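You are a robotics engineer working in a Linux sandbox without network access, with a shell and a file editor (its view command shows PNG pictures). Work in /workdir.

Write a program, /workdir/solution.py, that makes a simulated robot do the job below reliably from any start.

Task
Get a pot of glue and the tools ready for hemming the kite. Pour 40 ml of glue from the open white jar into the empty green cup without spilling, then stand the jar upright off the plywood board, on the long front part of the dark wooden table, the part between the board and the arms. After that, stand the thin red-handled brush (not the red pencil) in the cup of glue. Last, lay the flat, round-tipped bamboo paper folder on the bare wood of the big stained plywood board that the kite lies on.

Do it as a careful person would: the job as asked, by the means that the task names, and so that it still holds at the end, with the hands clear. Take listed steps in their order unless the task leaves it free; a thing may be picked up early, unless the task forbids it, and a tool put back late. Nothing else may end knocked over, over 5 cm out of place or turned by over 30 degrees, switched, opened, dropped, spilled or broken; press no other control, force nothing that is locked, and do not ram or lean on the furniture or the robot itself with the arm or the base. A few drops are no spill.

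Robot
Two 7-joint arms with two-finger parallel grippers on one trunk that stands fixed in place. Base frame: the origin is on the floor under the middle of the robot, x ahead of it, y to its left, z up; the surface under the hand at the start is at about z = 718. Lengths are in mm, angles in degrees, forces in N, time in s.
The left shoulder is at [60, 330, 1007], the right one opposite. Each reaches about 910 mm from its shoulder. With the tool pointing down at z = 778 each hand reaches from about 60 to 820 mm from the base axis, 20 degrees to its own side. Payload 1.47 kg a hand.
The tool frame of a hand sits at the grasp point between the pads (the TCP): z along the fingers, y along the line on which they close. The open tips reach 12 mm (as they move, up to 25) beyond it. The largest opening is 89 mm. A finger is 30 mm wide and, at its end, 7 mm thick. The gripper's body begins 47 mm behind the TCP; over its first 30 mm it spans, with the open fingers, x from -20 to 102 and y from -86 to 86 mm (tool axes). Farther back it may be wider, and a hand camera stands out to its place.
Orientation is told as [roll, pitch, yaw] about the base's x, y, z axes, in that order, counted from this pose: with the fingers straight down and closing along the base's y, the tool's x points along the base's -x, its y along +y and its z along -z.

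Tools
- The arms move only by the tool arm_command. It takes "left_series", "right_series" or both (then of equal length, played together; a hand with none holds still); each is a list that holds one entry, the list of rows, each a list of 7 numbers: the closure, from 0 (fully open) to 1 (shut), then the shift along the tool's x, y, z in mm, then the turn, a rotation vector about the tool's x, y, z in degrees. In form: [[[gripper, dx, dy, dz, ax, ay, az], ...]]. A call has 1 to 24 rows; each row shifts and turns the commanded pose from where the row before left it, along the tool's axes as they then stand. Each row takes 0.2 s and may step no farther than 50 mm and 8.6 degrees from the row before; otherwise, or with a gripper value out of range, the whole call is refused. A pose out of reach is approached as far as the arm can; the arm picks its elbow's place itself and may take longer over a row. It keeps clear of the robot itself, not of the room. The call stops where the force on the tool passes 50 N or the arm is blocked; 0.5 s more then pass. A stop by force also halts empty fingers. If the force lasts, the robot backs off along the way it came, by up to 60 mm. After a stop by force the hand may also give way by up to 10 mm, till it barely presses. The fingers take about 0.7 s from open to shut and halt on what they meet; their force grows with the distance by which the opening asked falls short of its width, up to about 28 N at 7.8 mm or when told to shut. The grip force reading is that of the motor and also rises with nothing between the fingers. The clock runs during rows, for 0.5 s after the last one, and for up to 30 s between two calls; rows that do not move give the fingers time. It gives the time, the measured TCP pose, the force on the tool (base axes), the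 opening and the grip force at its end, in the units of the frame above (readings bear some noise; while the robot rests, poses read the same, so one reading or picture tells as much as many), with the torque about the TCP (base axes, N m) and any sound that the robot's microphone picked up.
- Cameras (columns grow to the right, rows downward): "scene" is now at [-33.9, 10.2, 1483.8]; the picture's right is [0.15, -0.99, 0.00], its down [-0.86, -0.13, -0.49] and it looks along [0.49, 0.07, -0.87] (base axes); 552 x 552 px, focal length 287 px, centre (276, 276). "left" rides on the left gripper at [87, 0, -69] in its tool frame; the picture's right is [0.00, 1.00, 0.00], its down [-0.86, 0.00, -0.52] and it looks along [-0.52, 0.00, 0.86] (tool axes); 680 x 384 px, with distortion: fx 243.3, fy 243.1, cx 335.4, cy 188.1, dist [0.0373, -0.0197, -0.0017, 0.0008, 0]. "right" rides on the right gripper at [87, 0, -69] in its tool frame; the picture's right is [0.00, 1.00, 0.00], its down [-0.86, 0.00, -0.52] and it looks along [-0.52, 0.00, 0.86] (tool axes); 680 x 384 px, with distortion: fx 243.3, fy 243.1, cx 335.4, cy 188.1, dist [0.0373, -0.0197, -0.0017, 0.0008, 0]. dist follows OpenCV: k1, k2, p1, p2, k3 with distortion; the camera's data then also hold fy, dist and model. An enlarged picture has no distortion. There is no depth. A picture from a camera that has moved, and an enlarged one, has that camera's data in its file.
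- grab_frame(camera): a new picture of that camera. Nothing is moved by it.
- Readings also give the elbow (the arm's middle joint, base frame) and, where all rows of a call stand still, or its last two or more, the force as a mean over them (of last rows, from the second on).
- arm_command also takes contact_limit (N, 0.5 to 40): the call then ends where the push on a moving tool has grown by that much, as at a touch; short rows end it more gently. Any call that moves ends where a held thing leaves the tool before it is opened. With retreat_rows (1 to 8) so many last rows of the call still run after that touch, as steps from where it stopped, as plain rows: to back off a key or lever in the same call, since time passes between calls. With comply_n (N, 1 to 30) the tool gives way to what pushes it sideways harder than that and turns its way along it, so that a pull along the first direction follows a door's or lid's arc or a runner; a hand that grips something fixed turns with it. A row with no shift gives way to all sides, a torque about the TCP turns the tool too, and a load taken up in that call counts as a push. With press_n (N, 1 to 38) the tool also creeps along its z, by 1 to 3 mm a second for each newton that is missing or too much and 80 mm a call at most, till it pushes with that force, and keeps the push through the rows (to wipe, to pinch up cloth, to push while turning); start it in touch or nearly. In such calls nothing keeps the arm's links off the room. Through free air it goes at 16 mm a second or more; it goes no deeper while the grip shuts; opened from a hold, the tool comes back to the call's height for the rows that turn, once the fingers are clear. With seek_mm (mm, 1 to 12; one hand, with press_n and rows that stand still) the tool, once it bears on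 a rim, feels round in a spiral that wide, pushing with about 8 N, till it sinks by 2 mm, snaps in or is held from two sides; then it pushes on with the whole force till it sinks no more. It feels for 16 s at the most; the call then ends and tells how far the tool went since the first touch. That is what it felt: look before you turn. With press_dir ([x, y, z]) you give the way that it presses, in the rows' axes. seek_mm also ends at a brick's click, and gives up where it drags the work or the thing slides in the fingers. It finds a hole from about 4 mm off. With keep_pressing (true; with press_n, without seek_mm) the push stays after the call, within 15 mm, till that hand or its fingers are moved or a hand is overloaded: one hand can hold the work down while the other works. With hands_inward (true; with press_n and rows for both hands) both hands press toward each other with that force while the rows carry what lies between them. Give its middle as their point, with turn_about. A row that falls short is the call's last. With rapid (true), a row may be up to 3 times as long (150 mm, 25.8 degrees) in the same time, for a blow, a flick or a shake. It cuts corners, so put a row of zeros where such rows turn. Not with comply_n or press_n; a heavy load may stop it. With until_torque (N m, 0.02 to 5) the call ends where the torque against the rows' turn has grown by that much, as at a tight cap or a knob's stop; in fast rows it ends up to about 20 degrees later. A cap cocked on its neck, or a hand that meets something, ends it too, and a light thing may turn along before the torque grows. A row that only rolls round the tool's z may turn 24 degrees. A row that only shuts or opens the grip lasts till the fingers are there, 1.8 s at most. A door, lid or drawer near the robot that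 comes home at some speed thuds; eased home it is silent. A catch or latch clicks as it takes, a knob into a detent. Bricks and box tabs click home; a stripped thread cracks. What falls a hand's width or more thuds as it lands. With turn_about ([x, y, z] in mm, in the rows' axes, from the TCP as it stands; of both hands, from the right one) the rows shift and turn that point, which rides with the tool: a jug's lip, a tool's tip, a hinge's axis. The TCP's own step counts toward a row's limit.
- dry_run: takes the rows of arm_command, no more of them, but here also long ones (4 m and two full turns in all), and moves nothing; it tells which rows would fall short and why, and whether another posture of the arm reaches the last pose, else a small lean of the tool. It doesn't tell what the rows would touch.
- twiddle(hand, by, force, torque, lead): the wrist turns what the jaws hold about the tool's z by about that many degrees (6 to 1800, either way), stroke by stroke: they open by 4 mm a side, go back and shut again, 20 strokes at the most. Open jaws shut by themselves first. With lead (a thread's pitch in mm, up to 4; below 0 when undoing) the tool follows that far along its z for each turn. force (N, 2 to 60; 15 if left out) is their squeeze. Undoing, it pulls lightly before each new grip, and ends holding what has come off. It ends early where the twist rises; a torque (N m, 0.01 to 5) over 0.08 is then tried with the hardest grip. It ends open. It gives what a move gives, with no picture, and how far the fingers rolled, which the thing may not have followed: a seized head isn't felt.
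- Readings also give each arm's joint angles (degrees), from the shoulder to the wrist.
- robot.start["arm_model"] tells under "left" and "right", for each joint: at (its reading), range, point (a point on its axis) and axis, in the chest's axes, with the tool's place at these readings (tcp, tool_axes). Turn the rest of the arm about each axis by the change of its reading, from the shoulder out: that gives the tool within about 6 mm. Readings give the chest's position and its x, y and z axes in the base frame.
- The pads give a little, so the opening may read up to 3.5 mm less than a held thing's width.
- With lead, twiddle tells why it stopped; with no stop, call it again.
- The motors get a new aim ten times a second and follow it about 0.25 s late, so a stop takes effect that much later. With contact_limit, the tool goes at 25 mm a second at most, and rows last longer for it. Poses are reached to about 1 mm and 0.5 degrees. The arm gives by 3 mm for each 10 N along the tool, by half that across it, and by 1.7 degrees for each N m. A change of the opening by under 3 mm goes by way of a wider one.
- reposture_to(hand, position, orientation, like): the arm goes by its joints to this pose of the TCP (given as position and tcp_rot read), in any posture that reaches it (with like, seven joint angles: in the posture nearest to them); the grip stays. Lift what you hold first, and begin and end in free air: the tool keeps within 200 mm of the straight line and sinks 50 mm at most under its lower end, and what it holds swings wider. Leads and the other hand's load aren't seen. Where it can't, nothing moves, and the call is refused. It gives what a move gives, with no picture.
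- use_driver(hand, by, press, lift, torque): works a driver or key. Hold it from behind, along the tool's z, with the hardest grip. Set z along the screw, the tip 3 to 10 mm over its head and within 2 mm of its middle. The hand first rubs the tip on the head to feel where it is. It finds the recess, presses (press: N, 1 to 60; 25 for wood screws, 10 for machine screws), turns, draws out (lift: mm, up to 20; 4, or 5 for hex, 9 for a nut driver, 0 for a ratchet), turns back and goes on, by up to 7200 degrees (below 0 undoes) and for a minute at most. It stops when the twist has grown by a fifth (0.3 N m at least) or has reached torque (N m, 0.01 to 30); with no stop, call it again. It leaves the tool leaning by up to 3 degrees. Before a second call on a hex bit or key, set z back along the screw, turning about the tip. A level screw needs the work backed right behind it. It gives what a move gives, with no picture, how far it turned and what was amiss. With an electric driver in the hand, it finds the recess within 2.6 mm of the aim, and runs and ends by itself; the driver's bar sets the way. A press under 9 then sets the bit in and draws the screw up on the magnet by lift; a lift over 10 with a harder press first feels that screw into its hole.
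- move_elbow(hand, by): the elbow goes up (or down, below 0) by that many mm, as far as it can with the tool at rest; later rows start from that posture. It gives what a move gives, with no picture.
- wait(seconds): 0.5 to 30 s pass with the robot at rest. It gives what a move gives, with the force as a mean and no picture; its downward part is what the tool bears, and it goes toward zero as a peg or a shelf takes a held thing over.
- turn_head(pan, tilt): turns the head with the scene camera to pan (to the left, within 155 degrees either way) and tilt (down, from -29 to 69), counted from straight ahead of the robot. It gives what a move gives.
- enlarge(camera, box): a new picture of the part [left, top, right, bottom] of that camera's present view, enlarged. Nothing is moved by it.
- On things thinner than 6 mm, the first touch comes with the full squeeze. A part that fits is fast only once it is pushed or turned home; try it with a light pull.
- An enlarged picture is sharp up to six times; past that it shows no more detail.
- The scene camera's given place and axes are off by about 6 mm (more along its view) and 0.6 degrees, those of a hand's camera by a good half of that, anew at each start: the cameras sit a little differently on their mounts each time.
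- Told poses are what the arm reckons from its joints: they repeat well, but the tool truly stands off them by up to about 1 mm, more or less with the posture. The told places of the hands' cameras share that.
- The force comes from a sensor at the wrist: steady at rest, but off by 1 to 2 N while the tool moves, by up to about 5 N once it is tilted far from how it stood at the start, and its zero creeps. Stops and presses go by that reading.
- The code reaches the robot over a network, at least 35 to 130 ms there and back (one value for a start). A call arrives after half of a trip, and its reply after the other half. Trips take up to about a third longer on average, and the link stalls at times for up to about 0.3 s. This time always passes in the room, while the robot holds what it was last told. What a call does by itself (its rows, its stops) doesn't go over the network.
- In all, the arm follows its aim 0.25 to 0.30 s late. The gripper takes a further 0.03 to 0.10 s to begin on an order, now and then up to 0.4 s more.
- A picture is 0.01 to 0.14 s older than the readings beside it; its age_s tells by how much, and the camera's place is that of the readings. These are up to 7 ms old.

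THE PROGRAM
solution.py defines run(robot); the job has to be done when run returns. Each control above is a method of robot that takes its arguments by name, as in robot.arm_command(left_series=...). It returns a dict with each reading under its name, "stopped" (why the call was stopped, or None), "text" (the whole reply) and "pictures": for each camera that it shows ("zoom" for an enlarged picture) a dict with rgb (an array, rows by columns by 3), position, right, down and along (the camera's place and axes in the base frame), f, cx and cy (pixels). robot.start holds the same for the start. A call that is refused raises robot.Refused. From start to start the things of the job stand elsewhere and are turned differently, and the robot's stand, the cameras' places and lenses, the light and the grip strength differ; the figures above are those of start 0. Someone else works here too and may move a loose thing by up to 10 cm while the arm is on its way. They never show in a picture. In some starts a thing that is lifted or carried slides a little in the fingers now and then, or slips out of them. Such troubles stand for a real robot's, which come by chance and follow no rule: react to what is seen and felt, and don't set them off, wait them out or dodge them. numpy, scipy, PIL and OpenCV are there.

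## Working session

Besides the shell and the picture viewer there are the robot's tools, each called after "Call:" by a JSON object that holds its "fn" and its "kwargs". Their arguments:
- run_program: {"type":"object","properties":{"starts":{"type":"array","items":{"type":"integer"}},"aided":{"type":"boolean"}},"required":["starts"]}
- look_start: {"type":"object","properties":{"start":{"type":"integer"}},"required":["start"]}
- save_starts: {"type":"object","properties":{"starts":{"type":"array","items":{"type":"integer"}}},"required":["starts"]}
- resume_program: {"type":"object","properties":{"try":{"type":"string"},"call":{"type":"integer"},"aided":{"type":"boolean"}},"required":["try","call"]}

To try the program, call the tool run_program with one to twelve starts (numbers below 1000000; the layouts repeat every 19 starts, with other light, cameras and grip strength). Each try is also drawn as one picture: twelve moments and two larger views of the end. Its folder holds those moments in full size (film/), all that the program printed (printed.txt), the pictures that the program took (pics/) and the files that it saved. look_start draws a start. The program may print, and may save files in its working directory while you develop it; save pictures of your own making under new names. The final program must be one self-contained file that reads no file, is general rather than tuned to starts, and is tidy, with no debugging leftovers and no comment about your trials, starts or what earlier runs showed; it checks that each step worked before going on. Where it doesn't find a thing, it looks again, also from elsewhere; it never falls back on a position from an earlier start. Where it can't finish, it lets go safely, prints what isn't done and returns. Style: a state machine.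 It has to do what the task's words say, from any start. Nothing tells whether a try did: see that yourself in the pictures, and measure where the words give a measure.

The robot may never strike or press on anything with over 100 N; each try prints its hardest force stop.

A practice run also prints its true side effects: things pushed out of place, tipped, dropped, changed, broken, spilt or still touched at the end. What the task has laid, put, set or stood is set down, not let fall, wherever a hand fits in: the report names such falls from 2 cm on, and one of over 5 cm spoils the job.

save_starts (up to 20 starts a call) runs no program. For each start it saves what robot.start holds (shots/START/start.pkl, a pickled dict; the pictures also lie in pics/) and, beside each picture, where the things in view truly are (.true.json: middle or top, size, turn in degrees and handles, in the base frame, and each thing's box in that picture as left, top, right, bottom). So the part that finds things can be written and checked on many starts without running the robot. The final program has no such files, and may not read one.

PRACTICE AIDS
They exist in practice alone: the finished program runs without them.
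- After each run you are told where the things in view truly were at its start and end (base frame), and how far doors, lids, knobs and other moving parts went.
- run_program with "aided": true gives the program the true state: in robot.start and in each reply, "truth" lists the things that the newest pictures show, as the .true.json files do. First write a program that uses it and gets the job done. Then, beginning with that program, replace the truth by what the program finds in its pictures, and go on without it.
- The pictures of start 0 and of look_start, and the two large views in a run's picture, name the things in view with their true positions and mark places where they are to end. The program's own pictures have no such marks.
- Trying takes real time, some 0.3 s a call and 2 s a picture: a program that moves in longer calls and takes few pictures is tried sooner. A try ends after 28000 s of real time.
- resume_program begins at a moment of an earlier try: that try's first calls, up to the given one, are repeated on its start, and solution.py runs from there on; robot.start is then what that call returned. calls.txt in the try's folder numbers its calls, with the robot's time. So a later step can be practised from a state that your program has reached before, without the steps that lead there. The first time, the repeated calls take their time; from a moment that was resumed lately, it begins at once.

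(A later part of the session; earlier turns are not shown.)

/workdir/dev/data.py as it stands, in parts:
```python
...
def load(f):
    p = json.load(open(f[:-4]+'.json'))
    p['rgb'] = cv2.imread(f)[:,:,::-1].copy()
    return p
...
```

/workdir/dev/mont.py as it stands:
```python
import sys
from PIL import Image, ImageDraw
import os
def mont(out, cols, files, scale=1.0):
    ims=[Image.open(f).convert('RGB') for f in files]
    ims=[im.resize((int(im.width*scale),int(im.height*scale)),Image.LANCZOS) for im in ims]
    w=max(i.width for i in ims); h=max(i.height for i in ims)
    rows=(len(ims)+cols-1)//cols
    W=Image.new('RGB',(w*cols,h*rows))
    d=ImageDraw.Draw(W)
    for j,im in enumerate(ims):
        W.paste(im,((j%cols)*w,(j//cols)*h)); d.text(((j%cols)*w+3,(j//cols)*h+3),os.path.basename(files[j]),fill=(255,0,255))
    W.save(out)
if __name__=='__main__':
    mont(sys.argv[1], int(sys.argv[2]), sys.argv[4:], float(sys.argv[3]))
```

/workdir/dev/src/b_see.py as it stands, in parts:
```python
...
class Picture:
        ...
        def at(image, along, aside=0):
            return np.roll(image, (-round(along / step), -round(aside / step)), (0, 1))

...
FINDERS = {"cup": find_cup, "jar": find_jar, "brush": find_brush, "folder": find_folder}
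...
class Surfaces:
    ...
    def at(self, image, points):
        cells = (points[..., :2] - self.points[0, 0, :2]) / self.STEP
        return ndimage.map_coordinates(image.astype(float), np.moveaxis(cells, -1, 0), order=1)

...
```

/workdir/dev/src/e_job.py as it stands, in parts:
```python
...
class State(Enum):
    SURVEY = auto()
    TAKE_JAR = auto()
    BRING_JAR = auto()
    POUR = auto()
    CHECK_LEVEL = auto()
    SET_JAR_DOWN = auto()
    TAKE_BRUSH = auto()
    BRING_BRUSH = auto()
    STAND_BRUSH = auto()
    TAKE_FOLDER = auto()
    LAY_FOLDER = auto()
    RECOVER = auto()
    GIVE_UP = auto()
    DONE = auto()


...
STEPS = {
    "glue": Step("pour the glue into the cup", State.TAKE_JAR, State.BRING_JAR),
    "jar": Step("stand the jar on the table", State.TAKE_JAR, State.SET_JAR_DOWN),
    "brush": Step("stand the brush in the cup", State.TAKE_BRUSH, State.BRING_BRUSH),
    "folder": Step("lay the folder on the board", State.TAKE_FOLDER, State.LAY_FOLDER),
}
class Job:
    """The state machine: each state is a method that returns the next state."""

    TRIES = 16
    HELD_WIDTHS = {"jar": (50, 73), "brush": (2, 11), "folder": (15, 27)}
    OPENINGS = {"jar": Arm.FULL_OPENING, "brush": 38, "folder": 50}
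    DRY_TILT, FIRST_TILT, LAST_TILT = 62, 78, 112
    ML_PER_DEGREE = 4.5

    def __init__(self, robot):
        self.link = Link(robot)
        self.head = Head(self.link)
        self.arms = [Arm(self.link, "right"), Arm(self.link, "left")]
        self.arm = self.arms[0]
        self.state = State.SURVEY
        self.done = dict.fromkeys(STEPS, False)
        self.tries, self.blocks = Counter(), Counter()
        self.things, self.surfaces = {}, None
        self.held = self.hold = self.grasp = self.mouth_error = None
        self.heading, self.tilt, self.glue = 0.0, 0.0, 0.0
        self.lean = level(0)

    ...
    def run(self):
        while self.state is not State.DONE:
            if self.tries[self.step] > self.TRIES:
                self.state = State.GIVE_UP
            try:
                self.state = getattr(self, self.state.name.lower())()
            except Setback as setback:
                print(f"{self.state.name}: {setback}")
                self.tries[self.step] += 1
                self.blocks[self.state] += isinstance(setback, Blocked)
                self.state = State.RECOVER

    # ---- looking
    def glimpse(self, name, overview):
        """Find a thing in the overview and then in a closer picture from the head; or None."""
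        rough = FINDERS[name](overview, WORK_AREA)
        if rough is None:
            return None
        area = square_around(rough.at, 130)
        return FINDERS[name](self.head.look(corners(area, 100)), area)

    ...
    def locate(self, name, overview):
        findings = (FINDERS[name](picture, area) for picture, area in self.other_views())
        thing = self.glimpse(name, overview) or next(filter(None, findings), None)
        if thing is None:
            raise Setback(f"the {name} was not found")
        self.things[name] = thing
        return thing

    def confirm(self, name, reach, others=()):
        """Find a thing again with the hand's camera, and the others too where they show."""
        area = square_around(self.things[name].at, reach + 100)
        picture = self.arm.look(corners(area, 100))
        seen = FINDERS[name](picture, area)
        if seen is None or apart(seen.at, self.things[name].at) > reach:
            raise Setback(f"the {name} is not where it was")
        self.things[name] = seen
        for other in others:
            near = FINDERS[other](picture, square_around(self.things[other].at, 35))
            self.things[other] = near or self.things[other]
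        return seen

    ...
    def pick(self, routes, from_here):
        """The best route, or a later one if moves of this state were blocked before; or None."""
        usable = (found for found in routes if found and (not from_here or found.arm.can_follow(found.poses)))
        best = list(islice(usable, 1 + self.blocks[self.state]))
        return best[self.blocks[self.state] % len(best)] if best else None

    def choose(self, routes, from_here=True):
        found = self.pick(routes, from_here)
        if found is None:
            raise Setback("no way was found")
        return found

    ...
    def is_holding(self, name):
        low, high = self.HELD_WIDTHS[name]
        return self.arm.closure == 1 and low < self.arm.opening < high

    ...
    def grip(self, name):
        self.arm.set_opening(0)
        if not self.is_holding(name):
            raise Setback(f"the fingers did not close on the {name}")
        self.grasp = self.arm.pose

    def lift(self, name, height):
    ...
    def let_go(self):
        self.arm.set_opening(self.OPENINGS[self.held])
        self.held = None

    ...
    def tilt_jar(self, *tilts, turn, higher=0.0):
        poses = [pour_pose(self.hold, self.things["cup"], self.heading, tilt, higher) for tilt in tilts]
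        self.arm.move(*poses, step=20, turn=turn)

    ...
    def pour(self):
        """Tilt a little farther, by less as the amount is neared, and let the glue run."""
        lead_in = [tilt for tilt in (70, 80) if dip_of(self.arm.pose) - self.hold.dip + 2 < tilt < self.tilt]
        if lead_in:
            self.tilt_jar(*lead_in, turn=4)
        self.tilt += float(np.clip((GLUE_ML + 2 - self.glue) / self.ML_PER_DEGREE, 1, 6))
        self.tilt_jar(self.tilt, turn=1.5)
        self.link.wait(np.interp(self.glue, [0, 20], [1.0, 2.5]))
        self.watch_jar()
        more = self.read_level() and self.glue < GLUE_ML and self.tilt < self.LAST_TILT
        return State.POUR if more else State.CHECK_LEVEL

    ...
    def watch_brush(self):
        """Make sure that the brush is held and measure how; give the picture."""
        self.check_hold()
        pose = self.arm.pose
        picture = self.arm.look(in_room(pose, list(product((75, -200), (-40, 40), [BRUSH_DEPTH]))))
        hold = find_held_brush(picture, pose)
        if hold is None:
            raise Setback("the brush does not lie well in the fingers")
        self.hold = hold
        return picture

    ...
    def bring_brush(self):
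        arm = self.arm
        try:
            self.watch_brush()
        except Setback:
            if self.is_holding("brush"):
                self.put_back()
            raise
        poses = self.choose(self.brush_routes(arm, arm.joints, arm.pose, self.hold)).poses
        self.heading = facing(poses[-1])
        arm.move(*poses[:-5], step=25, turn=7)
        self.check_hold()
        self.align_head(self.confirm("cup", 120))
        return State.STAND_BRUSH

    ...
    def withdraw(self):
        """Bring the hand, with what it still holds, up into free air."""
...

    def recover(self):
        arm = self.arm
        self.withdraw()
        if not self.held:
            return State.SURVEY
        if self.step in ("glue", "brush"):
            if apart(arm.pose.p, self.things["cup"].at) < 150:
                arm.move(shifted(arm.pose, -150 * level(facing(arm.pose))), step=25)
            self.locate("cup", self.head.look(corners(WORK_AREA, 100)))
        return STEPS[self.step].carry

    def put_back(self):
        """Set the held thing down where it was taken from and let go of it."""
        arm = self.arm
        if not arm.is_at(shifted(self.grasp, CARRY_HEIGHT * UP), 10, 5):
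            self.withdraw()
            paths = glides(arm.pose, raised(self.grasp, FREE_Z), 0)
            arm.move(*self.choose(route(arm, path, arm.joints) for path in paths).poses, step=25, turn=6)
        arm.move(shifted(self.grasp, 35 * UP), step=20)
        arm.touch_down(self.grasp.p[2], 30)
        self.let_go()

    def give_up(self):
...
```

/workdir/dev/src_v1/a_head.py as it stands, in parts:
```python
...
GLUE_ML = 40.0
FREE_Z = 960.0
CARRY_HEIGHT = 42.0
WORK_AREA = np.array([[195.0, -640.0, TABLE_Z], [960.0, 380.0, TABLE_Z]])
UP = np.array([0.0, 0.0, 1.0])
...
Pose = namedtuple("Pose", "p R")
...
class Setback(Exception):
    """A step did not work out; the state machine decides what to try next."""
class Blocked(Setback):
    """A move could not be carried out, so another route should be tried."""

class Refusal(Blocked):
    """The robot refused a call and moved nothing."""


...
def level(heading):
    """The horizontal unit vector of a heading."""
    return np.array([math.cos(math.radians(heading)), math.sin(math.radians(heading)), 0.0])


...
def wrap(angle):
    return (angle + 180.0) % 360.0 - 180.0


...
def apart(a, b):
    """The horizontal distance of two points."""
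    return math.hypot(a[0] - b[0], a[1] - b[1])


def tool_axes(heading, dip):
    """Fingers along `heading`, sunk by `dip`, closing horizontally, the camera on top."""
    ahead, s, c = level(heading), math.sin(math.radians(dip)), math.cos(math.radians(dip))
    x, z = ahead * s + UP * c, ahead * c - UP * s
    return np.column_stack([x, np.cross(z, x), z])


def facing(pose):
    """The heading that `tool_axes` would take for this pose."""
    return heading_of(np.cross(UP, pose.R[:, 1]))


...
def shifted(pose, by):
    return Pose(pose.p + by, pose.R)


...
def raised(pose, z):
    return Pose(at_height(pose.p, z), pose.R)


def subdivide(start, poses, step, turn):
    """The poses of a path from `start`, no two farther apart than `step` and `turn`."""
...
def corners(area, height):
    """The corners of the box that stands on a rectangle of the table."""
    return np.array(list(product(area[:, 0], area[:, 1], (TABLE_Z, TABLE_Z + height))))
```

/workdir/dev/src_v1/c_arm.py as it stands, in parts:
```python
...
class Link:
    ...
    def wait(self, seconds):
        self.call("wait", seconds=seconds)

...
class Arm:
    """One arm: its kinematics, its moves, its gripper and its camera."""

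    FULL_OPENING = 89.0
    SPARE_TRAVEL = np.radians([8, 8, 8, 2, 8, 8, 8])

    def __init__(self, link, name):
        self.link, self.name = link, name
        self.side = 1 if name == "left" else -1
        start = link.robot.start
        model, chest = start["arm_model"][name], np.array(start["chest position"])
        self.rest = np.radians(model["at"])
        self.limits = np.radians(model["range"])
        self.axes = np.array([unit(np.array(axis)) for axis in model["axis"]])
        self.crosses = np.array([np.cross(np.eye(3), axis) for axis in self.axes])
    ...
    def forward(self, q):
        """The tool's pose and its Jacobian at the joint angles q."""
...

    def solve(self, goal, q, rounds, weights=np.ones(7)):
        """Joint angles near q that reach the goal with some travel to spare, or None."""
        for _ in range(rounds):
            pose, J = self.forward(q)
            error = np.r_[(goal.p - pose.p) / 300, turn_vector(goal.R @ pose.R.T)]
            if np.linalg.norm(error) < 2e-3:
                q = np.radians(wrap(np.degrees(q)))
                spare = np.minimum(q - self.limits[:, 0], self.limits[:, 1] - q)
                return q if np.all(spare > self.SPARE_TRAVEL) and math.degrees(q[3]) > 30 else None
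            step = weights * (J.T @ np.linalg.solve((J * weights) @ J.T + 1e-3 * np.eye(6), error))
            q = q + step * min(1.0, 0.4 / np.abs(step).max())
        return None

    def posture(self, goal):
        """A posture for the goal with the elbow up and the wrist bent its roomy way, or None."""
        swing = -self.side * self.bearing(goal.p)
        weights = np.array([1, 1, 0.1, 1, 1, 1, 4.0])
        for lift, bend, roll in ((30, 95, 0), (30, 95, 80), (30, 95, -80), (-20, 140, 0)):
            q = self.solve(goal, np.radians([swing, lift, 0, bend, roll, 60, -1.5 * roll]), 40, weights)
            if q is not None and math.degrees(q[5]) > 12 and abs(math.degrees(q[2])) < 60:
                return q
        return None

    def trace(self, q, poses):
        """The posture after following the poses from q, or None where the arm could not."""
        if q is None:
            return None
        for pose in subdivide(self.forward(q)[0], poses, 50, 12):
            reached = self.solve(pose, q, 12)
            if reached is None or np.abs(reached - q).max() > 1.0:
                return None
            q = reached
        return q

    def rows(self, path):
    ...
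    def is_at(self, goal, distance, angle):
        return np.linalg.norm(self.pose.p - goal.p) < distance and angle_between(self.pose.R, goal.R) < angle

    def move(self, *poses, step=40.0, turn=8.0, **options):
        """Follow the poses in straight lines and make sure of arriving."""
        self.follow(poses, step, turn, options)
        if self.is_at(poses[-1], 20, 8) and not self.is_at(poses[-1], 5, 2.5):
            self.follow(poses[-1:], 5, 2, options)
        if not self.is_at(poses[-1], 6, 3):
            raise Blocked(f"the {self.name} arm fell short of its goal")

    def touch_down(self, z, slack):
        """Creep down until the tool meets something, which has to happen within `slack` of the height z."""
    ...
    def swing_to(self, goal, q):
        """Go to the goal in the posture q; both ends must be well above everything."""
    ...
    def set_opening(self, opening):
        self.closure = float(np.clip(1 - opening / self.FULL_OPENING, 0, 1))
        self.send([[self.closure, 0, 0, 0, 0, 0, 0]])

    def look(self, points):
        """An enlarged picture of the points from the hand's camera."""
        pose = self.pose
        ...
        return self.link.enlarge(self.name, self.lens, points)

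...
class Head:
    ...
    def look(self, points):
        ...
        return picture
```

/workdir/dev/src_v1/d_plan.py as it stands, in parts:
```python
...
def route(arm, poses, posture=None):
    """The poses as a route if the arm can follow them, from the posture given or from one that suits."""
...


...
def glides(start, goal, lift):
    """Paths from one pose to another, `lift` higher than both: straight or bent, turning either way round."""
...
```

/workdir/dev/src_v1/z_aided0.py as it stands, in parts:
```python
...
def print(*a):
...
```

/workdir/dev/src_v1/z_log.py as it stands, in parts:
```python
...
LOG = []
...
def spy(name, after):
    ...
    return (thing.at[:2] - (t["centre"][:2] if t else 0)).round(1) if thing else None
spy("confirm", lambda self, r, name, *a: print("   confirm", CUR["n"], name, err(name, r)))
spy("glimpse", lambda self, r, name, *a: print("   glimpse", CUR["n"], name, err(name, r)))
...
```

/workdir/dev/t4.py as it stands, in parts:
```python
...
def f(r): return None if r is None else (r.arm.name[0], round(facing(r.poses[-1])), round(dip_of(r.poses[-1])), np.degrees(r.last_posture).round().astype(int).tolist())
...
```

View /workdir/pics/m.png

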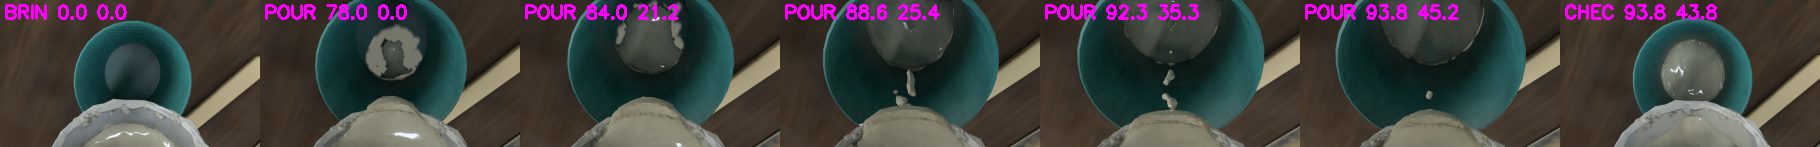

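```bash
cd /workdir; P=runs/013_start3/pics; python3 dev/mont.py pics/m.png 2 0.9 $P/051_zoom.png $P/056_zoom.png $P/060_zoom.png $P/065_zoom.png; cat dev/ev2.py | sed -n 25,45p
```

```text
        SCORES.append((0,0)); h=find_held_brush(p,pose); g=SCORES[-1]; u=is_cup_under_brush(p,pose)
        t=e['truth']['brush']; c=in_tool(pose,t['centre'])
        if e['run']!=last: print('\n',e['run'][4:],end=': '); last=e['run']
        print(f"t{t['tilt']} s{c[0]+86.5:.0f}/{g[0]:.0f} p{dip_of(pose)-90+t['tilt']:.0f}/{g[1]:.0f} g{min(SCORES[-1]):.2f}", end=' | ')
if sys.argv[1]=='glue':
    last=None
    for e in entries(pat):
        if 'tag' not in e or e['tag'][-2:] in (' 2',' 3',' 4',' 5'): continue
        p=Picture(load(e['file'])); rim=find_rim(p,at_height(e['truth']['cup']['centre'],803.),True)
        if e['run']!=last: print('\n',e['run'][4:],end=': '); last=e['run']
        v=glue_in_cup(p,rim); print(e['tag'], None if v is None else round(v,1), end=' | ')
if sys.argv[1]=='surf':
    ims=[]; seen=set()
    for e in entries(pat):
        if e['camera']=='scene' and e['state']=='SURVEY' and e['k']==1 and e['done']>=3:
            p=Picture(load(e['file'])); t0=time.time(); S=Surfaces(p); pl=S.places_for_folder()
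            c=find_cup(p,WORK_AREA); j=find_jar(p,WORK_AREA); f=find_folder(p,WORK_AREA)
            print(e['run'],e['done'],is_brush_in_cup(p,c),S.is_on_table(j),S.is_on_board(f),len(pl),[(int(q.at[0]),int(q.at[1]-e['truth']['board']['top'][1]),round(heading_of(q.along))) for q in pl[:3]],len(S.columns()),len(S.places_for_jar(c,f,-1)))
            if e['run'] in seen: continue
            seen.add(e['run'])
            im=p.sample(S.points)*0.6+np.dstack([S.table*60+S.black*200,S.board*70,S.stain*120+S.black*200]); im=np.ascontiguousarray(cv2.resize(im,None,fx=2,fy=2).clip(0,255).astype(np.uint8))
```

View /workdir/pics/m.png

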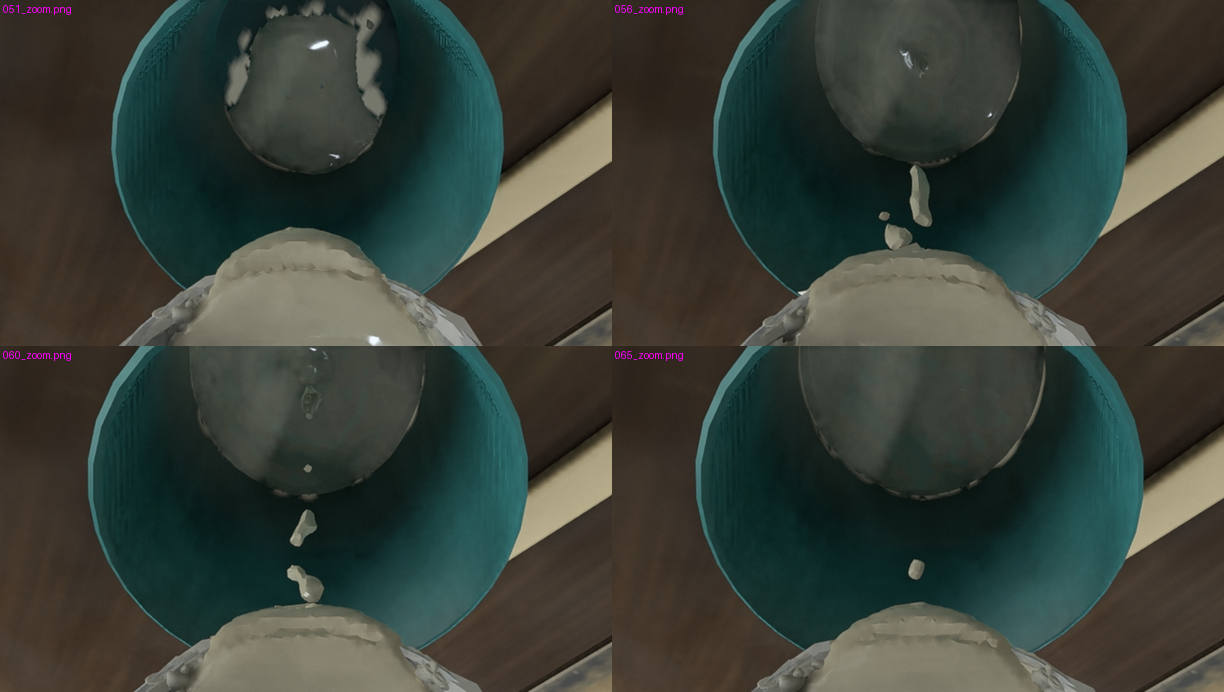

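```bash
cd /workdir; ls runs/013_start0; grep -rl -i "spil" runs/*/*.txt | head; python3 - <<'E'
import json
l=json.load(open('/workdir/runs/013_start0/log.json'))
print(l[30]['truth'])
E
cat dev/src/z_exp1.py
```

```text
calls.txt
dbg.txt
film
film.png
log.json
pics
printed.txt
solution.py
{'jar': {'name': 'glue jar', 'centre': [385.0, 281.0, 764.0], 'size': [68.0, 67.0, 92.0], 'yaw': 148.0, 'tilt': 0, 'foot_top_z': [718.0, 810.0]}, 'cup': {'name': 'rinse cup', 'centre': [528.0, 60.0, 761.0], 'size': [78.0, 76.0, 85.0], 'yaw': 35.0, 'tilt': 0, 'foot_top_z': [718.0, 803.0]}, 'brush': {'name': 'glue brush', 'centre': [677.0, -249.0, 723.0], 'size': [173.0, 13.0, 7.0], 'yaw': -84.0, 'tilt': 0, 'foot_top_z': [720.0, 727.0]}, 'folder': {'name': 'bamboo paper folder', 'centre': [488.0, -126.0, 721.0], 'size': [149.0, 22.0, 7.0], 'yaw': -5.0, 'tilt': 0, 'foot_top_z': [718.0, 725.0]}, 'board': {'name': 'plywood work board', 'top': [910.0, -180.0, 720.0], 'size': [640.0, 600.0], 'yaw': -90.0}}

def dose(self, cup, heading):
    arm = self.arm
    def pose(t): return pour_pose(self.hold, cup, heading, t)
    def look(tag):
        arm.look(circle(cup.at + CUP_HEIGHT * UP, 48, np.arange(8) * math.pi / 4))
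        LOG[-1]["tag"] = tag
    def wait(s):
        r = self.link.call("wait", seconds=s)
        return r[arm.name + "_mean force"]
    print("  W0", wait(4), wait(4))
    look("empty")
    for tilt in (85, 90, 93):
        arm.move(pose(70), pose(78), step=20, turn=4)
        arm.move(pose(tilt), step=20, turn=1.5)
        wait(3)
        look(f"at {tilt}")
        self.see_jar_in_hand()
        arm.move(pose(80), pose(70), pose(62), step=20, turn=4)
        F = []
        for k in range(5):
            look(f"after {tilt} {k}")
            F.append(wait(1.7))
        look(f"after {tilt} 5")
        print("  W", tilt, F, wait(4), "t", self.link.readings["time"])
    self.see_jar_in_hand()
Job.dose = dose
def set_jar_down(self, f=Job.set_jar_down):
    f(self)
    arm = self.arm
    cup = self.things["cup"]
    h = arm.bearing(cup.at)
    for dip, dist in ((70, 260), (62, 190), (45, 190)):
        arm.move(arm.viewing_pose(cup.at + 20 * UP, h, dip, dist + 60))
        arm.look(circle(cup.at + CUP_HEIGHT * UP, 48, np.arange(8) * math.pi / 4))
        LOG[-1]["tag"] = f"view {dip}"
    json.dump(LOG, open("log.json", "w"))
    return State.DONE
Job.set_jar_down = set_jar_down
Job.TRIES = 2
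```

```bash
cd /workdir; python3 - <<'E'
def sub(path, pairs):
    s=open(path).read()
    for a,b in pairs:
        assert s.count(a)==1,(path,a,s.count(a))
        s=s.replace(a,b)
    open(path,'w').write(s)
sub('dev/src/a_head.py',[('''class Refusal(Blocked):''','''class BadHold(Setback):
    """A thing sits in the fingers so that it cannot be used."""


class Refusal(Blocked):''')])
sub('dev/src/c_arm.py',[
('''    SPARE_TRAVEL = np.radians([8, 8, 8, 2, 8, 8, 8])
''','''    SPARE_TRAVEL = np.radians([8, 8, 8, 2, 8, 8, 8])
    LEAST_BEND = math.radians(30)
'''),
('''    def solve(self, goal, q, rounds, weights=np.ones(7)):
        """Joint angles near q that reach the goal with some travel to spare, or None."""''','''    def ease(self, q):
        """How far the posture is from the joints' stops and from a stretched elbow; below 0 it is too near."""
        spare = np.minimum(q - self.limits[:, 0], self.limits[:, 1] - q) - self.SPARE_TRAVEL
        return min(spare.min(), q[3] - self.LEAST_BEND)

    def solve(self, goal, q, rounds, weights=np.ones(7)):
        """Joint angles near q that reach the goal, or None."""'''),
('''                q = np.radians(wrap(np.degrees(q)))
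                spare = np.minimum(q - self.limits[:, 0], self.limits[:, 1] - q)
                return q if np.all(spare > self.SPARE_TRAVEL) and math.degrees(q[3]) > 30 else None
''','''                return np.radians(wrap(np.degrees(q)))
'''),
('''            if q is not None and math.degrees(q[5]) > 12''','''            if q is not None and self.ease(q) > 0 and math.degrees(q[5]) > 12'''),
('''            if reached is None or np.abs(reached - q).max() > 1.0:
                return None
            q = reached
        return q
''','''            if reached is None or np.abs(reached - q).max() > 1.0 or self.ease(reached) < least:
                return None
            q = reached
        return q
'''),
('''            return None
        for pose in subdivide(self.forward(q)[0], poses, 50, 12):''','''            return None
        least = min(0.0, self.ease(q) - 0.05)
        for pose in subdivide(self.forward(q)[0], poses, 50, 12):'''),
])
sub('dev/src/e_job.py',[
('''    RECOVER = auto()
''','''    RECOVER = auto()
    PUT_BACK = auto()
'''),
('''    TRIES = 16
''','''    TRIES, TRIES_PER_HOLD = 16, 4
'''),
('''        self.held = self.hold = self.grasp = self.mouth_error = None
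''','''        self.held = self.hold = self.grasp = self.grasp_posture = self.mouth_error = None
        self.recoveries = 0
'''),
('''                self.state = State.RECOVER
''','''                self.state = State.PUT_BACK if isinstance(setback, BadHold) else State.RECOVER
'''),
('''        if seen is None or apart(seen.at, self.things[name].at) > reach:
            raise Setback(f"the {name} is not where it was")
''','''        if seen is None:
            raise Blocked(f"the {name} does not show where it was")
        if apart(seen.at, self.things[name].at) > reach:
            raise Setback(f"the {name} has moved")
'''),
('''        self.grasp = self.arm.pose
''','''        self.grasp, self.grasp_posture, self.recoveries = self.arm.pose, self.arm.joints, 0
'''),
('''        self.tilt += float(np.clip((GLUE_ML + 2 - self.glue) / self.ML_PER_DEGREE, 1, 6))
        self.tilt_jar(self.tilt, turn=1.5)
        self.link.wait(np.interp(self.glue, [0, 20], [1.0, 2.5]))
''','''        self.tilt += float(np.clip((GLUE_ML + 2.5 - self.glue) / self.ML_PER_DEGREE, 0.6, 6))
        self.tilt_jar(self.tilt, turn=1.5)
        self.link.wait(np.interp(self.tilt, [self.FIRST_TILT, self.FIRST_TILT + 10], [1.5, 4.5]))
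'''),
('''            raise Setback("the brush does not lie well in the fingers")''','''            raise BadHold("the brush does not lie well in the fingers")'''),
('''        try:
            self.watch_brush()
        except Setback:
            if self.is_holding("brush"):
                self.put_back()
            raise
''','''        self.watch_brush()
'''),
('''    def recover(self):
        arm = self.arm
        self.withdraw()
        if not self.held:
            return State.SURVEY
        if self.step in ("glue", "brush"):
            if apart(arm.pose.p, self.things["cup"].at) < 150:
                arm.move(shifted(arm.pose, -150 * level(facing(arm.pose))), step=25)
            self.locate("cup", self.head.look(corners(WORK_AREA, 100)))
        return STEPS[self.step].carry

    def put_back(self):
        """Set the held thing down where it was taken from and let go of it."""
        arm = self.arm
        if not arm.is_at(shifted(self.grasp, CARRY_HEIGHT * UP), 10, 5):
            self.withdraw()
            paths = glides(arm.pose, raised(self.grasp, FREE_Z), 0)
            arm.move(*self.choose(route(arm, path, arm.joints) for path in paths).poses, step=25, turn=6)
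        arm.move(shifted(self.grasp, 35 * UP), step=20)
        arm.touch_down(self.grasp.p[2], 30)
        self.let_go()
''','''    def step_aside(self):
        """Carry what is held toward the arm's own side, so that the head sees the cup."""
        arm = self.arm
        goals = (shifted(arm.pose, 200 * level(arm.side * angle)) for angle in (90, 130, 50, 170))
        found = self.pick((route(arm, [goal], arm.joints) for goal in goals), from_here=True)
        if found and apart(arm.pose.p, self.things["cup"].at) < 200:
            arm.move(*found.poses, step=25)

    def recover(self):
        """Get clear; then start the step afresh, or go on with what is still held."""
        self.recoveries += 1
        self.withdraw()
        if not self.held:
            return State.SURVEY
        if self.recoveries > self.TRIES_PER_HOLD:
            return State.PUT_BACK
        if self.step in ("glue", "brush"):
            self.step_aside()
            self.locate("cup", self.head.look(corners(WORK_AREA, 100)))
        return STEPS[self.step].carry

    def put_back(self):
        """Set the held thing down where it was taken from and let go of it."""
        arm = self.arm
        down = Pose(self.grasp.p, tool_axes(facing(self.grasp), self.hold.dip)) if self.held == "jar" else self.grasp
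        if apart(arm.pose.p, down.p) > 10:
            self.withdraw()
            above = raised(down, FREE_Z)
            found = self.pick((route(arm, path, arm.joints) for path in glides(arm.pose, above, 0)), from_here=True)
            if found:
                arm.move(*found.poses, step=25, turn=6)
            elif self.held == "jar":
                raise Setback("no way back was found")
            else:
                arm.swing_to(above, self.grasp_posture)
        arm.move(shifted(down, 35 * UP), step=20)
        arm.touch_down(down.p[2], 30)
        arm.set_opening(min(Arm.FULL_OPENING, arm.opening + 30))
        self.held = None
        return State.RECOVER
'''),
])
sub('dev/src/z_log.py',[('''spy("confirm"''','''for _n, _f in list(FINDERS.items()):
    def _w(picture, area, f=_f, n=_n):
        r = f(picture, area)
        LOG[-1].setdefault("finds", []).append([n, area.tolist(), None if r is None else r.at.tolist()])
        json.dump(LOG, open("log.json", "w"))
        return r
    FINDERS[_n] = _w
spy("confirm"''')])
E
sed -i 's/803.),True)/803.))/' dev/ev2.py; dev/mk.sh z_log; time python3 dev/t4.py 0 0 v | cut -c1-330
```

```text
1591 /workdir/solution.py
0 ('jar', ('r', 63, 22), 0.0) ('down', [386.0, 254.0], 0.1) ('brush', ('r', 96, 90), 0.0) lift 0 bend 0 spin 14 to [593, -122, 788] h 110 ('folder', ('r', -5, 90), 0.1) lift 0 bend 0 spin -85 to [674, -42, 785] h -90
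1 ('jar', ('r', 55, 22), 0.0) ('down', [418.0, 190.0], 0.1) ('brush', ('r', -87, 90), 0.1) lift 0 bend 0 spin 188 to [548, -246, 788] h 101 ('folder', ('r', -176, 90), 0.1) lift 0 bend 180 spin -304 to [694, -62, 785] h -120
2 ('jar', ('r', 69, 22), 0.0) ('down', [482.0, 190.0], 0.1) ('brush', ('r', -90, 90), 0.1) lift 0 bend 0 spin 157 to [490, -246, 788] h 67 ('folder', ('r', -82, 90), 0.1) lift 0 bend 90 spin -8 to [674, -287, 785] h -90
3 ('jar', ('r', 60, 22), 0.0) ('down', [322.0, 318.0], 0.1) ('brush', ('r', -102, 90), 0.1) lift 0 bend 0 spin 251 to [582, -20, 788] h 149 ('folder', ('r', -101, 90), 0.1) lift 0 bend 0 spin 191 to [674, -87, 785] h 90
4 ('jar', ('r', 60, 22), 0.0) ('down', [386.0, 222.0], 0.1) ('brush', ('r', 95, 90), 0.0) lift 0 bend 0 spin 12 to [583, -167, 788] h 107 ('folder', ('r', -99, 90), 0.1) lift 0 bend 0 spin 9 to [674, -242, 785] h -90
5 ('jar', ('r', 55, 22), 0.0) ('down', [450.0, 254.0], 0.0) ('brush', ('r', 111, 90), 0.0) lift 0 bend 0 spin -8 to [599, -200, 788] h 103 ('folder', ('r', -177, 90), 0.1) lift 0 bend 90 spin -273 to [674, -242, 785] h -90
6 ('jar', ('r', 52, 22), 0.0) ('down', [386.0, 158.0], 0.1) ('brush', ('r', 97, 90), 0.0) lift 0 bend 0 spin 4 to [511, -270, 788] h 101 ('folder', ('r', -144, 90), 0.1) lift 0 bend 0 spin 24 to [694, -62, 785] h -120
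7 ('jar', ('r', 57, 22), 0.0) ('down', [290.0, 190.0], 0.0) ('brush', ('r', 140, 90), 0.0) lift 0 bend 0 spin -23 to [453, -177, 788] h 117 ('folder', ('r', -37, 90), 0.1) lift 0 bend 0 spin -53 to [674, -242, 785] h -90
8 ('jar', ('r', 58, 22), 0.0) ('down', [450.0, 254.0], 0.2) ('brush', ('r', -89, 90), 0.1) lift 0 bend 0 spin 196 to [556, -187, 788] h 107 ('folder', ('r', -107, 90), 0.1) lift 0 bend 0 spin 17 to [674, -242, 785] h -90
9 ('jar', ('r', 59, 22), 0.0) ('down', [386.0, 222.0], 0.1) ('brush', ('r', -56, 90), 0.1) lift 0 bend 0 spin 163 to [580, -168, 788] h 107 ('folder', ('r', 10, 90), 2.3) lift 0 bend 0 spin 80 to [674, -242, 785] h 90
10 ('jar', ('r', 111, 22), 0.0) ('down', [450.0, 254.0], 0.1) ('brush', ('r', 72, 90), 0.0) lift 0 bend 0 spin 37 to [557, -163, 788] h 109 ('folder', ('l', -157, 90), 0.6) lift 0 bend 90 spin 67 to [674, 38, 785] h -90
11 ('jar', ('r', 58, 22), 0.0) ('down', [386.0, 222.0], 0.1) ('brush', ('r', -112, 90), 0.1) lift 0 bend 90 spin 217 to [555, -201, 788] h 105 ('folder', ('r', -40, 90), 0.1) lift 0 bend 0 spin -50 to [674, -242, 785] h -90
12 ('jar', ('r', 58, 22), 0.0) ('down', [418.0, 222.0], 0.1) ('brush', ('r', -101, 90), 0.1) lift 0 bend 0 spin 205 to [592, -190, 788] h 104 ('folder', ('r', 151, 90), 0.1) lift 0 bend 0 spin -61 to [674, -242, 785] h 90
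13 ('jar', ('r', 55, 22), 0.0) ('down', [482.0, 222.0], 0.2) ('brush', ('r', 101, 90), 0.0) lift 0 bend 0 spin 3 to [564, -214, 788] h 104 ('folder', ('r', 57, 90), 0.1) lift 0 bend 90 spin 33 to [674, -242, 785] h 90
14 ('jar', ('r', 58, 22), 0.0) ('down', [258.0, 190.0], 0.0) ('brush', ('r', -99, 90), 0.1) lift 0 bend 0 spin 219 to [423, -175, 788] h 120 ('folder', ('l', 78, 90), 13.5) lift 0 bend 0 spin 12 to [654, -17, 785] h 90
15 ('jar', ('r', 55, 22), 0.0) ('down', [450.0, 222.0], 0.1) ('brush', ('l', 100, 90), 0.1) lift 0 bend 90 spin -205 to [607, 163, 788] h -105 ('folder', ('r', 22, 90), 0.1) lift 0 bend 90 spin 68 to [674, -242, 785] h 90
16 ('jar', ('r', 57, 22), 0.0) ('down', [258.0, 158.0], 0.0) ('brush', ('r', -87, 90), 0.1) lift 0 bend 0 spin 204 to [419, -208, 788] h 117 ('folder', ('r', 21, 90), 2.4) lift 0 bend 0 spin 39 to [694, -62, 785] h 60
17 ('jar', ('r', 60, 22), 0.0) ('down', [354.0, 222.0], 0.1) ('brush', ('r', -77, 90), 0.1) lift 0 bend 90 spin 186 to [553, -169, 788] h 109 ('folder', ('r', 117, 90), 0.1) lift 0 bend 0 spin -27 to [674, -242, 785] h 90
18 ('jar', ('r', 63, 22), 0.0) ('down', [258.0, 286.0], 0.1) ('brush', ('r', -88, 90), 0.1) lift 0 bend 0 spin 210 to [472, -93, 788] h 122 ('folder', ('r', 86, 90), 0.1) lift 0 bend 0 spin 4 to [674, -42, 785] h 90
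real	0m28.723s
user	0m28.495s
sys	0m0.076s
```

Call:
{"fn": "run_program", "kwargs": {"starts": [3,15,25,30,36,14], "aided": true}}

```text
start 3: the program ran to its end; ended at 182 s after 139 calls; force stops 0; side effects: none; picture: runs/014_start3/film.png
truly, at the start (base frame, mm): glue jar middle [808.0, 20.0, 766.0], turned 102.0 degrees; rinse cup middle [417.0, 80.0, 761.0], turned 58.0 degrees; bench front leaf top [375.0, 97.0, 718.0], turned -90.0 degrees; glue brush middle [661.0, -213.0, 723.0], turned 78.0 degrees; bamboo paper folder middle [511.0, 93.0, 721.0], turned -101.0 degrees; plywood work board top [910.0, -180.0, 720.0], turned -90.0 degrees; paper offcut middle [522.0, -253.0, 719.0], its own corners [[500.0, -223.0, 718.0], [469.0, -246.0, 718.0], [558.0, -286.0, 718.0], [555.0, -253.0, 718.0]], 100% lying open; paper offcut middle [490.0, -287.0, 720.0], its own corners [[468.0, -248.0, 718.0], [478.0, -300.0, 722.0], [507.0, -330.0, 718.0], [499.0, -226.0, 718.0]], 100% lying open; paper offcut middle [552.0, -220.0, 719.0], its own corners [[532.0, -207.0, 723.0], [535.0, -244.0, 719.0], [567.0, -255.0, 718.0], [568.0, -196.0, 718.0]], 100% lying open; paper offcut middle [547.0, -314.0, 720.0], its own corners [[542.0, -289.0, 718.0], [533.0, -330.0, 718.0], [558.0, -323.0, 720.0], [559.0, -303.0, 718.0]], 100% lying open; paper offcut middle [523.0, -335.0, 720.0], its own corners [[502.0, -327.0, 719.0], [507.0, -337.0, 719.0], [545.0, -350.0, 718.0], [531.0, -328.0, 718.0]], 100% lying open; paper offcut middle [485.0, -358.0, 720.0], its own corners [[449.0, -344.0, 718.0], [460.0, -370.0, 718.0], [494.0, -373.0, 721.0], [518.0, -345.0, 718.0]], 100% lying open; line spool middle [505.0, -428.0, 738.0], turned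 -70.0 degrees; small open bag middle [505.0, -428.0, 734.0]; paper scrap middle [713.0, -67.0, 721.0], its own corners [[700.0, -63.0, 720.0], [715.0, -80.0, 720.0], [724.0, -74.0, 720.0], [712.0, -53.0, 720.0]], 100% lying open
truly, at the end (base frame, mm): glue jar middle [323.0, 317.0, 764.0], turned -175.0 degrees; rinse cup middle [417.0, 80.0, 761.0], turned 58.0 degrees; bench front leaf top [375.0, 97.0, 718.0], turned -90.0 degrees; glue brush middle [395.0, 90.0, 793.0], turned -25.0 degrees; bamboo paper folder middle [674.0, -187.0, 723.0], turned -90.0 degrees; plywood work board top [910.0, -180.0, 720.0], turned -90.0 degrees; thread spool middle [485.0, 570.0, 739.0], turned -90.0 degrees; clothes peg middle [495.0, 640.0, 723.0], turned -70.0 degrees; clothes peg middle [570.0, 650.0, 723.0], turned -20.0 degrees; pencil middle [630.0, 590.0, 722.0], turned -2.0 degrees; line spool middle [505.0, -428.0, 738.0], turned -70.0 degrees; small open bag middle [505.0, -428.0, 734.0]
All done; the cup holds about 39 ml of glue.
END t 179.5

start 15: the program ran to its end; ended at 246 s after 184 calls; force stops 0; side effects: none; picture: runs/014_start15/film.png
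truly, at the start (base frame, mm): glue jar middle [817.0, -54.0, 766.0], turned -58.0 degrees; rinse cup middle [555.0, -23.0, 761.0], turned 66.0 degrees; bench front leaf top [375.0, 47.0, 718.0], turned -90.0 degrees; glue brush middle [682.0, 33.0, 723.0], turned -80.0 degrees; bamboo paper folder middle [280.0, -97.0, 721.0], turned 22.0 degrees; plywood work board top [910.0, -230.0, 720.0], turned -90.0 degrees
truly, at the end (base frame, mm): glue jar middle [450.0, 224.0, 764.0], turned -21.0 degrees; rinse cup middle [555.0, -23.0, 761.0], turned 67.0 degrees; bench front leaf top [375.0, 47.0, 718.0], turned -90.0 degrees; glue brush middle [556.0, -48.0, 793.0], turned 92.0 degrees; bamboo paper folder middle [674.0, -237.0, 723.0], turned 90.0 degrees; plywood work board top [910.0, -230.0, 720.0], turned -90.0 degrees; clothes peg middle [495.0, 590.0, 723.0], turned -70.0 degrees; thread spool middle [485.0, 520.0, 739.0], turned -90.0 degrees; clothes peg middle [570.0, 600.0, 723.0], turned -20.0 degrees; line spool middle [505.0, -478.0, 738.0], turned -70.0 degrees; small open bag middle [505.0, -478.0, 734.0]; pencil middle [630.0, 540.0, 722.0], turned -2.0 degrees
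TAKE_BRUSH: the brush does not show where it was
All done; the cup holds about 41 ml of glue.
END t 243.5

start 25: the program ran to its end; ended at 781 s after 546 calls; force stops 0; side effects: glue jar tipped; glue jar was dropped, not set down; picture: runs/014_start25/film.png
truly, at the start (base frame, mm): glue jar middle [817.0, -104.0, 766.0], turned -58.0 degrees; rinse cup middle [474.0, -81.0, 761.0], turned 92.0 degrees; bench front leaf top [375.0, -3.0, 718.0], turned -90.0 degrees; glue brush middle [678.0, -75.0, 723.0], turned -83.0 degrees; bamboo paper folder middle [322.0, -359.0, 721.0], turned -144.0 degrees; plywood work board top [910.0, -280.0, 720.0], turned -90.0 degrees; paper offcut middle [490.0, -387.0, 720.0], its own corners [[468.0, -348.0, 718.0], [478.0, -400.0, 722.0], [507.0, -430.0, 718.0], [499.0, -326.0, 718.0]], 100% lying open; paper offcut middle [522.0, -353.0, 719.0], its own corners [[500.0, -323.0, 718.0], [469.0, -346.0, 718.0], [558.0, -386.0, 718.0], [555.0, -353.0, 718.0]], 100% lying open; paper offcut middle [552.0, -320.0, 719.0], its own corners [[532.0, -307.0, 723.0], [535.0, -344.0, 719.0], [567.0, -355.0, 718.0], [568.0, -296.0, 718.0]], 100% lying open; paper offcut middle [485.0, -458.0, 720.0], its own corners [[449.0, -444.0, 718.0], [460.0, -470.0, 718.0], [494.0, -473.0, 721.0], [518.0, -445.0, 718.0]], 100% lying open; paper offcut middle [523.0, -435.0, 720.0], its own corners [[502.0, -427.0, 719.0], [507.0, -437.0, 719.0], [545.0, -450.0, 718.0], [531.0, -428.0, 718.0]], 100% lying open; paper offcut middle [547.0, -414.0, 720.0], its own corners [[542.0, -389.0, 718.0], [533.0, -430.0, 718.0], [558.0, -423.0, 720.0], [559.0, -403.0, 718.0]], 100% lying open
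truly, at the end (base frame, mm): glue jar middle [465.0, 121.0, 752.0], turned -45.0 degrees; rinse cup middle [474.0, -81.0, 761.0], turned 92.0 degrees; bench front leaf top [375.0, -3.0, 718.0], turned -90.0 degrees; glue brush middle [678.0, -75.0, 723.0], turned -83.0 degrees; bamboo paper folder middle [322.0, -359.0, 721.0], turned -144.0 degrees; plywood work board top [910.0, -280.0, 720.0], turned -90.0 degrees; line spool middle [505.0, -528.0, 738.0], turned -70.0 degrees; small open bag middle [505.0, -528.0, 734.0]; clothes peg middle [495.0, 540.0, 723.0], turned -70.0 degrees; thread spool middle [485.0, 470.0, 739.0], turned -90.0 degrees; clothes peg middle [570.0, 550.0, 723.0], turned -20.0 degrees; paper offcut middle [485.0, -458.0, 720.0], its own corners [[449.0, -444.0, 718.0], [460.0, -470.0, 718.0], [494.0, -473.0, 721.0], [518.0, -445.0, 718.0]], 100% lying open; paper offcut middle [523.0, -435.0, 720.0], its own corners [[502.0, -427.0, 719.0], [507.0, -437.0, 719.0], [545.0, -450.0, 718.0], [531.0, -428.0, 718.0]], 100% lying open
SET_JAR_DOWN: the right arm was stopped: stopped in row 9 (right hand): the held thing lef
SURVEY: the jar was not found
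SURVEY: the jar was not found
SURVEY: the jar was not found
SURVEY: the jar was not found
SURVEY: the jar was not found
SURVEY: the jar was not found
SURVEY: the jar was not found
SURVEY: the jar was not found
SURVEY: the jar was not found
SURVEY: the jar was not found
SURVEY: the jar was not found
SURVEY: the jar was not found
SURVEY: the jar was not found
SURVEY: the jar was not found
SURVEY: the jar was not found
SURVEY: the jar was not found
Not done: stand the jar on the table; stand the brush in the cup; lay the folder on the bo
END t 781.1

start 30: the program ran to its end; ended at 195 s after 163 calls; force stops 0; side effects: none; picture: runs/014_start30/film.png
truly, at the start (base frame, mm): glue jar middle [756.0, -33.0, 766.0], turned -54.0 degrees; rinse cup middle [504.0, -15.0, 761.0], turned 158.0 degrees; bench front leaf top [375.0, 47.0, 718.0], turned -90.0 degrees; glue brush middle [632.0, -151.0, 723.0], turned 68.0 degrees; bamboo paper folder middle [239.0, -169.0, 721.0], turned -41.0 degrees; plywood work board top [910.0, -230.0, 720.0], turned -90.0 degrees; paper offcut middle [490.0, -337.0, 720.0], its own corners [[468.0, -298.0, 718.0], [478.0, -350.0, 722.0], [507.0, -380.0, 718.0], [499.0, -276.0, 718.0]], 100% lying open; paper offcut middle [522.0, -303.0, 719.0], its own corners [[500.0, -273.0, 718.0], [469.0, -296.0, 718.0], [558.0, -336.0, 718.0], [555.0, -303.0, 718.0]], 100% lying open; paper offcut middle [485.0, -408.0, 720.0], its own corners [[449.0, -394.0, 718.0], [460.0, -420.0, 718.0], [494.0, -423.0, 721.0], [518.0, -395.0, 718.0]], 100% lying open; paper offcut middle [552.0, -270.0, 719.0], its own corners [[532.0, -257.0, 723.0], [535.0, -294.0, 719.0], [567.0, -305.0, 718.0], [568.0, -246.0, 718.0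]], 100% lying open; paper offcut middle [523.0, -385.0, 720.0], its own corners [[502.0, -377.0, 719.0], [507.0, -387.0, 719.0], [545.0, -400.0, 718.0], [531.0, -378.0, 718.0]], 100% lying open; paper offcut middle [547.0, -364.0, 720.0], its own corners [[542.0, -339.0, 718.0], [533.0, -380.0, 718.0], [558.0, -373.0, 720.0], [559.0, -353.0, 718.0]], 100% lying open; line spool middle [505.0, -478.0, 738.0], turned -70.0 degrees; small open bag middle [505.0, -478.0, 734.0]
truly, at the end (base frame, mm): glue jar middle [385.0, 187.0, 764.0], turned -12.0 degrees; rinse cup middle [504.0, -15.0, 761.0], turned 158.0 degrees; bench front leaf top [375.0, 47.0, 718.0], turned -90.0 degrees; glue brush middle [497.0, 9.0, 793.0], turned -74.0 degrees; bamboo paper folder middle [674.0, -245.0, 723.0], turned -90.0 degrees; plywood work board top [910.0, -230.0, 720.0], turned -90.0 degrees; clothes peg middle [495.0, 590.0, 723.0], turned -70.0 degrees; thread spool middle [485.0, 520.0, 739.0], turned -90.0 degrees; clothes peg middle [570.0, 600.0, 723.0], turned -20.0 degrees; line spool middle [505.0, -478.0, 738.0], turned -70.0 degrees; small open bag middle [505.0, -478.0, 734.0]; pencil middle [630.0, 540.0, 722.0], turned -2.0 degrees
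BRING_BRUSH: the right arm was stopped: stopped in row 24 (right hand): the held thing lef
All done; the cup holds about 42 ml of glue.
END t 192.3

start 36: the program ran to its end; ended at 250 s after 199 calls; force stops 0; side effects: none; picture: runs/014_start36/film.png
truly, at the start (base frame, mm): glue jar middle [710.0, -26.0, 766.0], turned 178.0 degrees; rinse cup middle [492.0, 14.0, 761.0], turned 155.0 degrees; bench front leaf top [375.0, 47.0, 718.0], turned -90.0 degrees; glue brush middle [630.0, -94.0, 723.0], turned 103.0 degrees; bamboo paper folder middle [338.0, -138.0, 721.0], turned 117.0 degrees; plywood work board top [910.0, -230.0, 720.0], turned -90.0 degrees; paper offcut middle [522.0, -303.0, 719.0], its own corners [[500.0, -273.0, 718.0], [469.0, -296.0, 718.0], [558.0, -336.0, 718.0], [555.0, -303.0, 718.0]], 100% lying open; paper offcut middle [490.0, -337.0, 720.0], its own corners [[468.0, -298.0, 718.0], [478.0, -350.0, 722.0], [507.0, -380.0, 718.0], [499.0, -276.0, 718.0]], 100% lying open; paper offcut middle [552.0, -270.0, 719.0], its own corners [[532.0, -257.0, 723.0], [535.0, -294.0, 719.0], [567.0, -305.0, 718.0], [568.0, -246.0, 718.0]], 100% lying open; paper offcut middle [547.0, -364.0, 720.0], its own corners [[542.0, -339.0, 718.0], [533.0, -380.0, 718.0], [558.0, -373.0, 720.0], [559.0, -353.0, 718.0]], 100% lying open; paper offcut middle [523.0, -385.0, 720.0], its own corners [[502.0, -377.0, 719.0], [507.0, -387.0, 719.0], [545.0, -400.0, 718.0], [531.0, -378.0, 718.0]], 100% lying open; paper offcut middle [485.0, -408.0, 720.0], its own corners [[449.0, -394.0, 718.0], [460.0, -420.0, 718.0], [494.0, -423.0, 721.0], [518.0, -395.0, 718.0]], 100% lying open; line spool middle [505.0, -478.0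, 738.0], turned -70.0 degrees; small open bag middle [505.0, -478.0, 734.0]
truly, at the end (base frame, mm): glue jar middle [417.0, 255.0, 764.0], turned -99.0 degrees; rinse cup middle [492.0, 14.0, 761.0], turned 155.0 degrees; bench front leaf top [375.0, 47.0, 718.0], turned -90.0 degrees; glue brush middle [480.0, 37.0, 796.0], turned -69.0 degrees; bamboo paper folder middle [673.0, -236.0, 723.0], turned 90.0 degrees; plywood work board top [910.0, -230.0, 720.0], turned -90.0 degrees; clothes peg middle [495.0, 590.0, 723.0], turned -70.0 degrees; thread spool middle [485.0, 520.0, 739.0], turned -90.0 degrees; clothes peg middle [570.0, 600.0, 723.0], turned -20.0 degrees; line spool middle [505.0, -478.0, 738.0], turned -70.0 degrees; small open bag middle [505.0, -478.0, 734.0]; pencil middle [630.0, 540.0, 722.0], turned -2.0 degrees
BRING_BRUSH: the right arm was stopped: stopped in row 16 (right hand): the held thing lef
LAY_FOLDER: the right arm was stopped: stopped in row 7 (right hand): the held thing left 
All done; the cup holds about 40 ml of glue.
END t 247.6

start 14: the program ran to its end; ended at 245 s after 183 calls; force stops 0; side effects: none; picture: runs/014_start14/film.png
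truly, at the start (base frame, mm): glue jar middle [750.0, -33.0, 766.0], turned 152.0 degrees; rinse cup middle [325.0, -9.0, 761.0], turned 15.0 degrees; bench front leaf top [375.0, 47.0, 718.0], turned -90.0 degrees; glue brush middle [626.0, -157.0, 723.0], turned 81.0 degrees; bamboo paper folder middle [230.0, -267.0, 721.0], turned 78.0 degrees; plywood work board top [910.0, -230.0, 720.0], turned -90.0 degrees; paper offcut middle [490.0, -337.0, 720.0], its own corners [[468.0, -298.0, 718.0], [478.0, -350.0, 722.0], [507.0, -380.0, 718.0], [499.0, -276.0, 718.0]], 100% lying open; paper offcut middle [522.0, -303.0, 719.0], its own corners [[500.0, -273.0, 718.0], [469.0, -296.0, 718.0], [558.0, -336.0, 718.0], [555.0, -303.0, 718.0]], 100% lying open; paper offcut middle [485.0, -408.0, 720.0], its own corners [[449.0, -394.0, 718.0], [460.0, -420.0, 718.0], [494.0, -423.0, 721.0], [518.0, -395.0, 718.0]], 100% lying open
truly, at the end (base frame, mm): glue jar middle [255.0, 191.0, 764.0], turned -93.0 degrees; rinse cup middle [325.0, -9.0, 761.0], turned 15.0 degrees; bench front leaf top [375.0, 47.0, 718.0], turned -90.0 degrees; glue brush middle [312.0, 12.0, 794.0], turned -61.0 degrees; bamboo paper folder middle [654.0, -51.0, 723.0], turned 90.0 degrees; plywood work board top [910.0, -230.0, 720.0], turned -90.0 degrees; clothes peg middle [495.0, 590.0, 723.0], turned -70.0 degrees; thread spool middle [485.0, 520.0, 739.0], turned -90.0 degrees; clothes peg middle [570.0, 600.0, 723.0], turned -20.0 degrees; line spool middle [505.0, -478.0, 738.0], turned -70.0 degrees; small open bag middle [505.0, -478.0, 734.0]; pencil middle [630.0, 540.0, 722.0], turned -2.0 degrees
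BRING_BRUSH: the right arm was stopped: stopped in row 24 (right hand): the held thing lef
All done; the cup holds about 41 ml of glue.
END t 242.8
```

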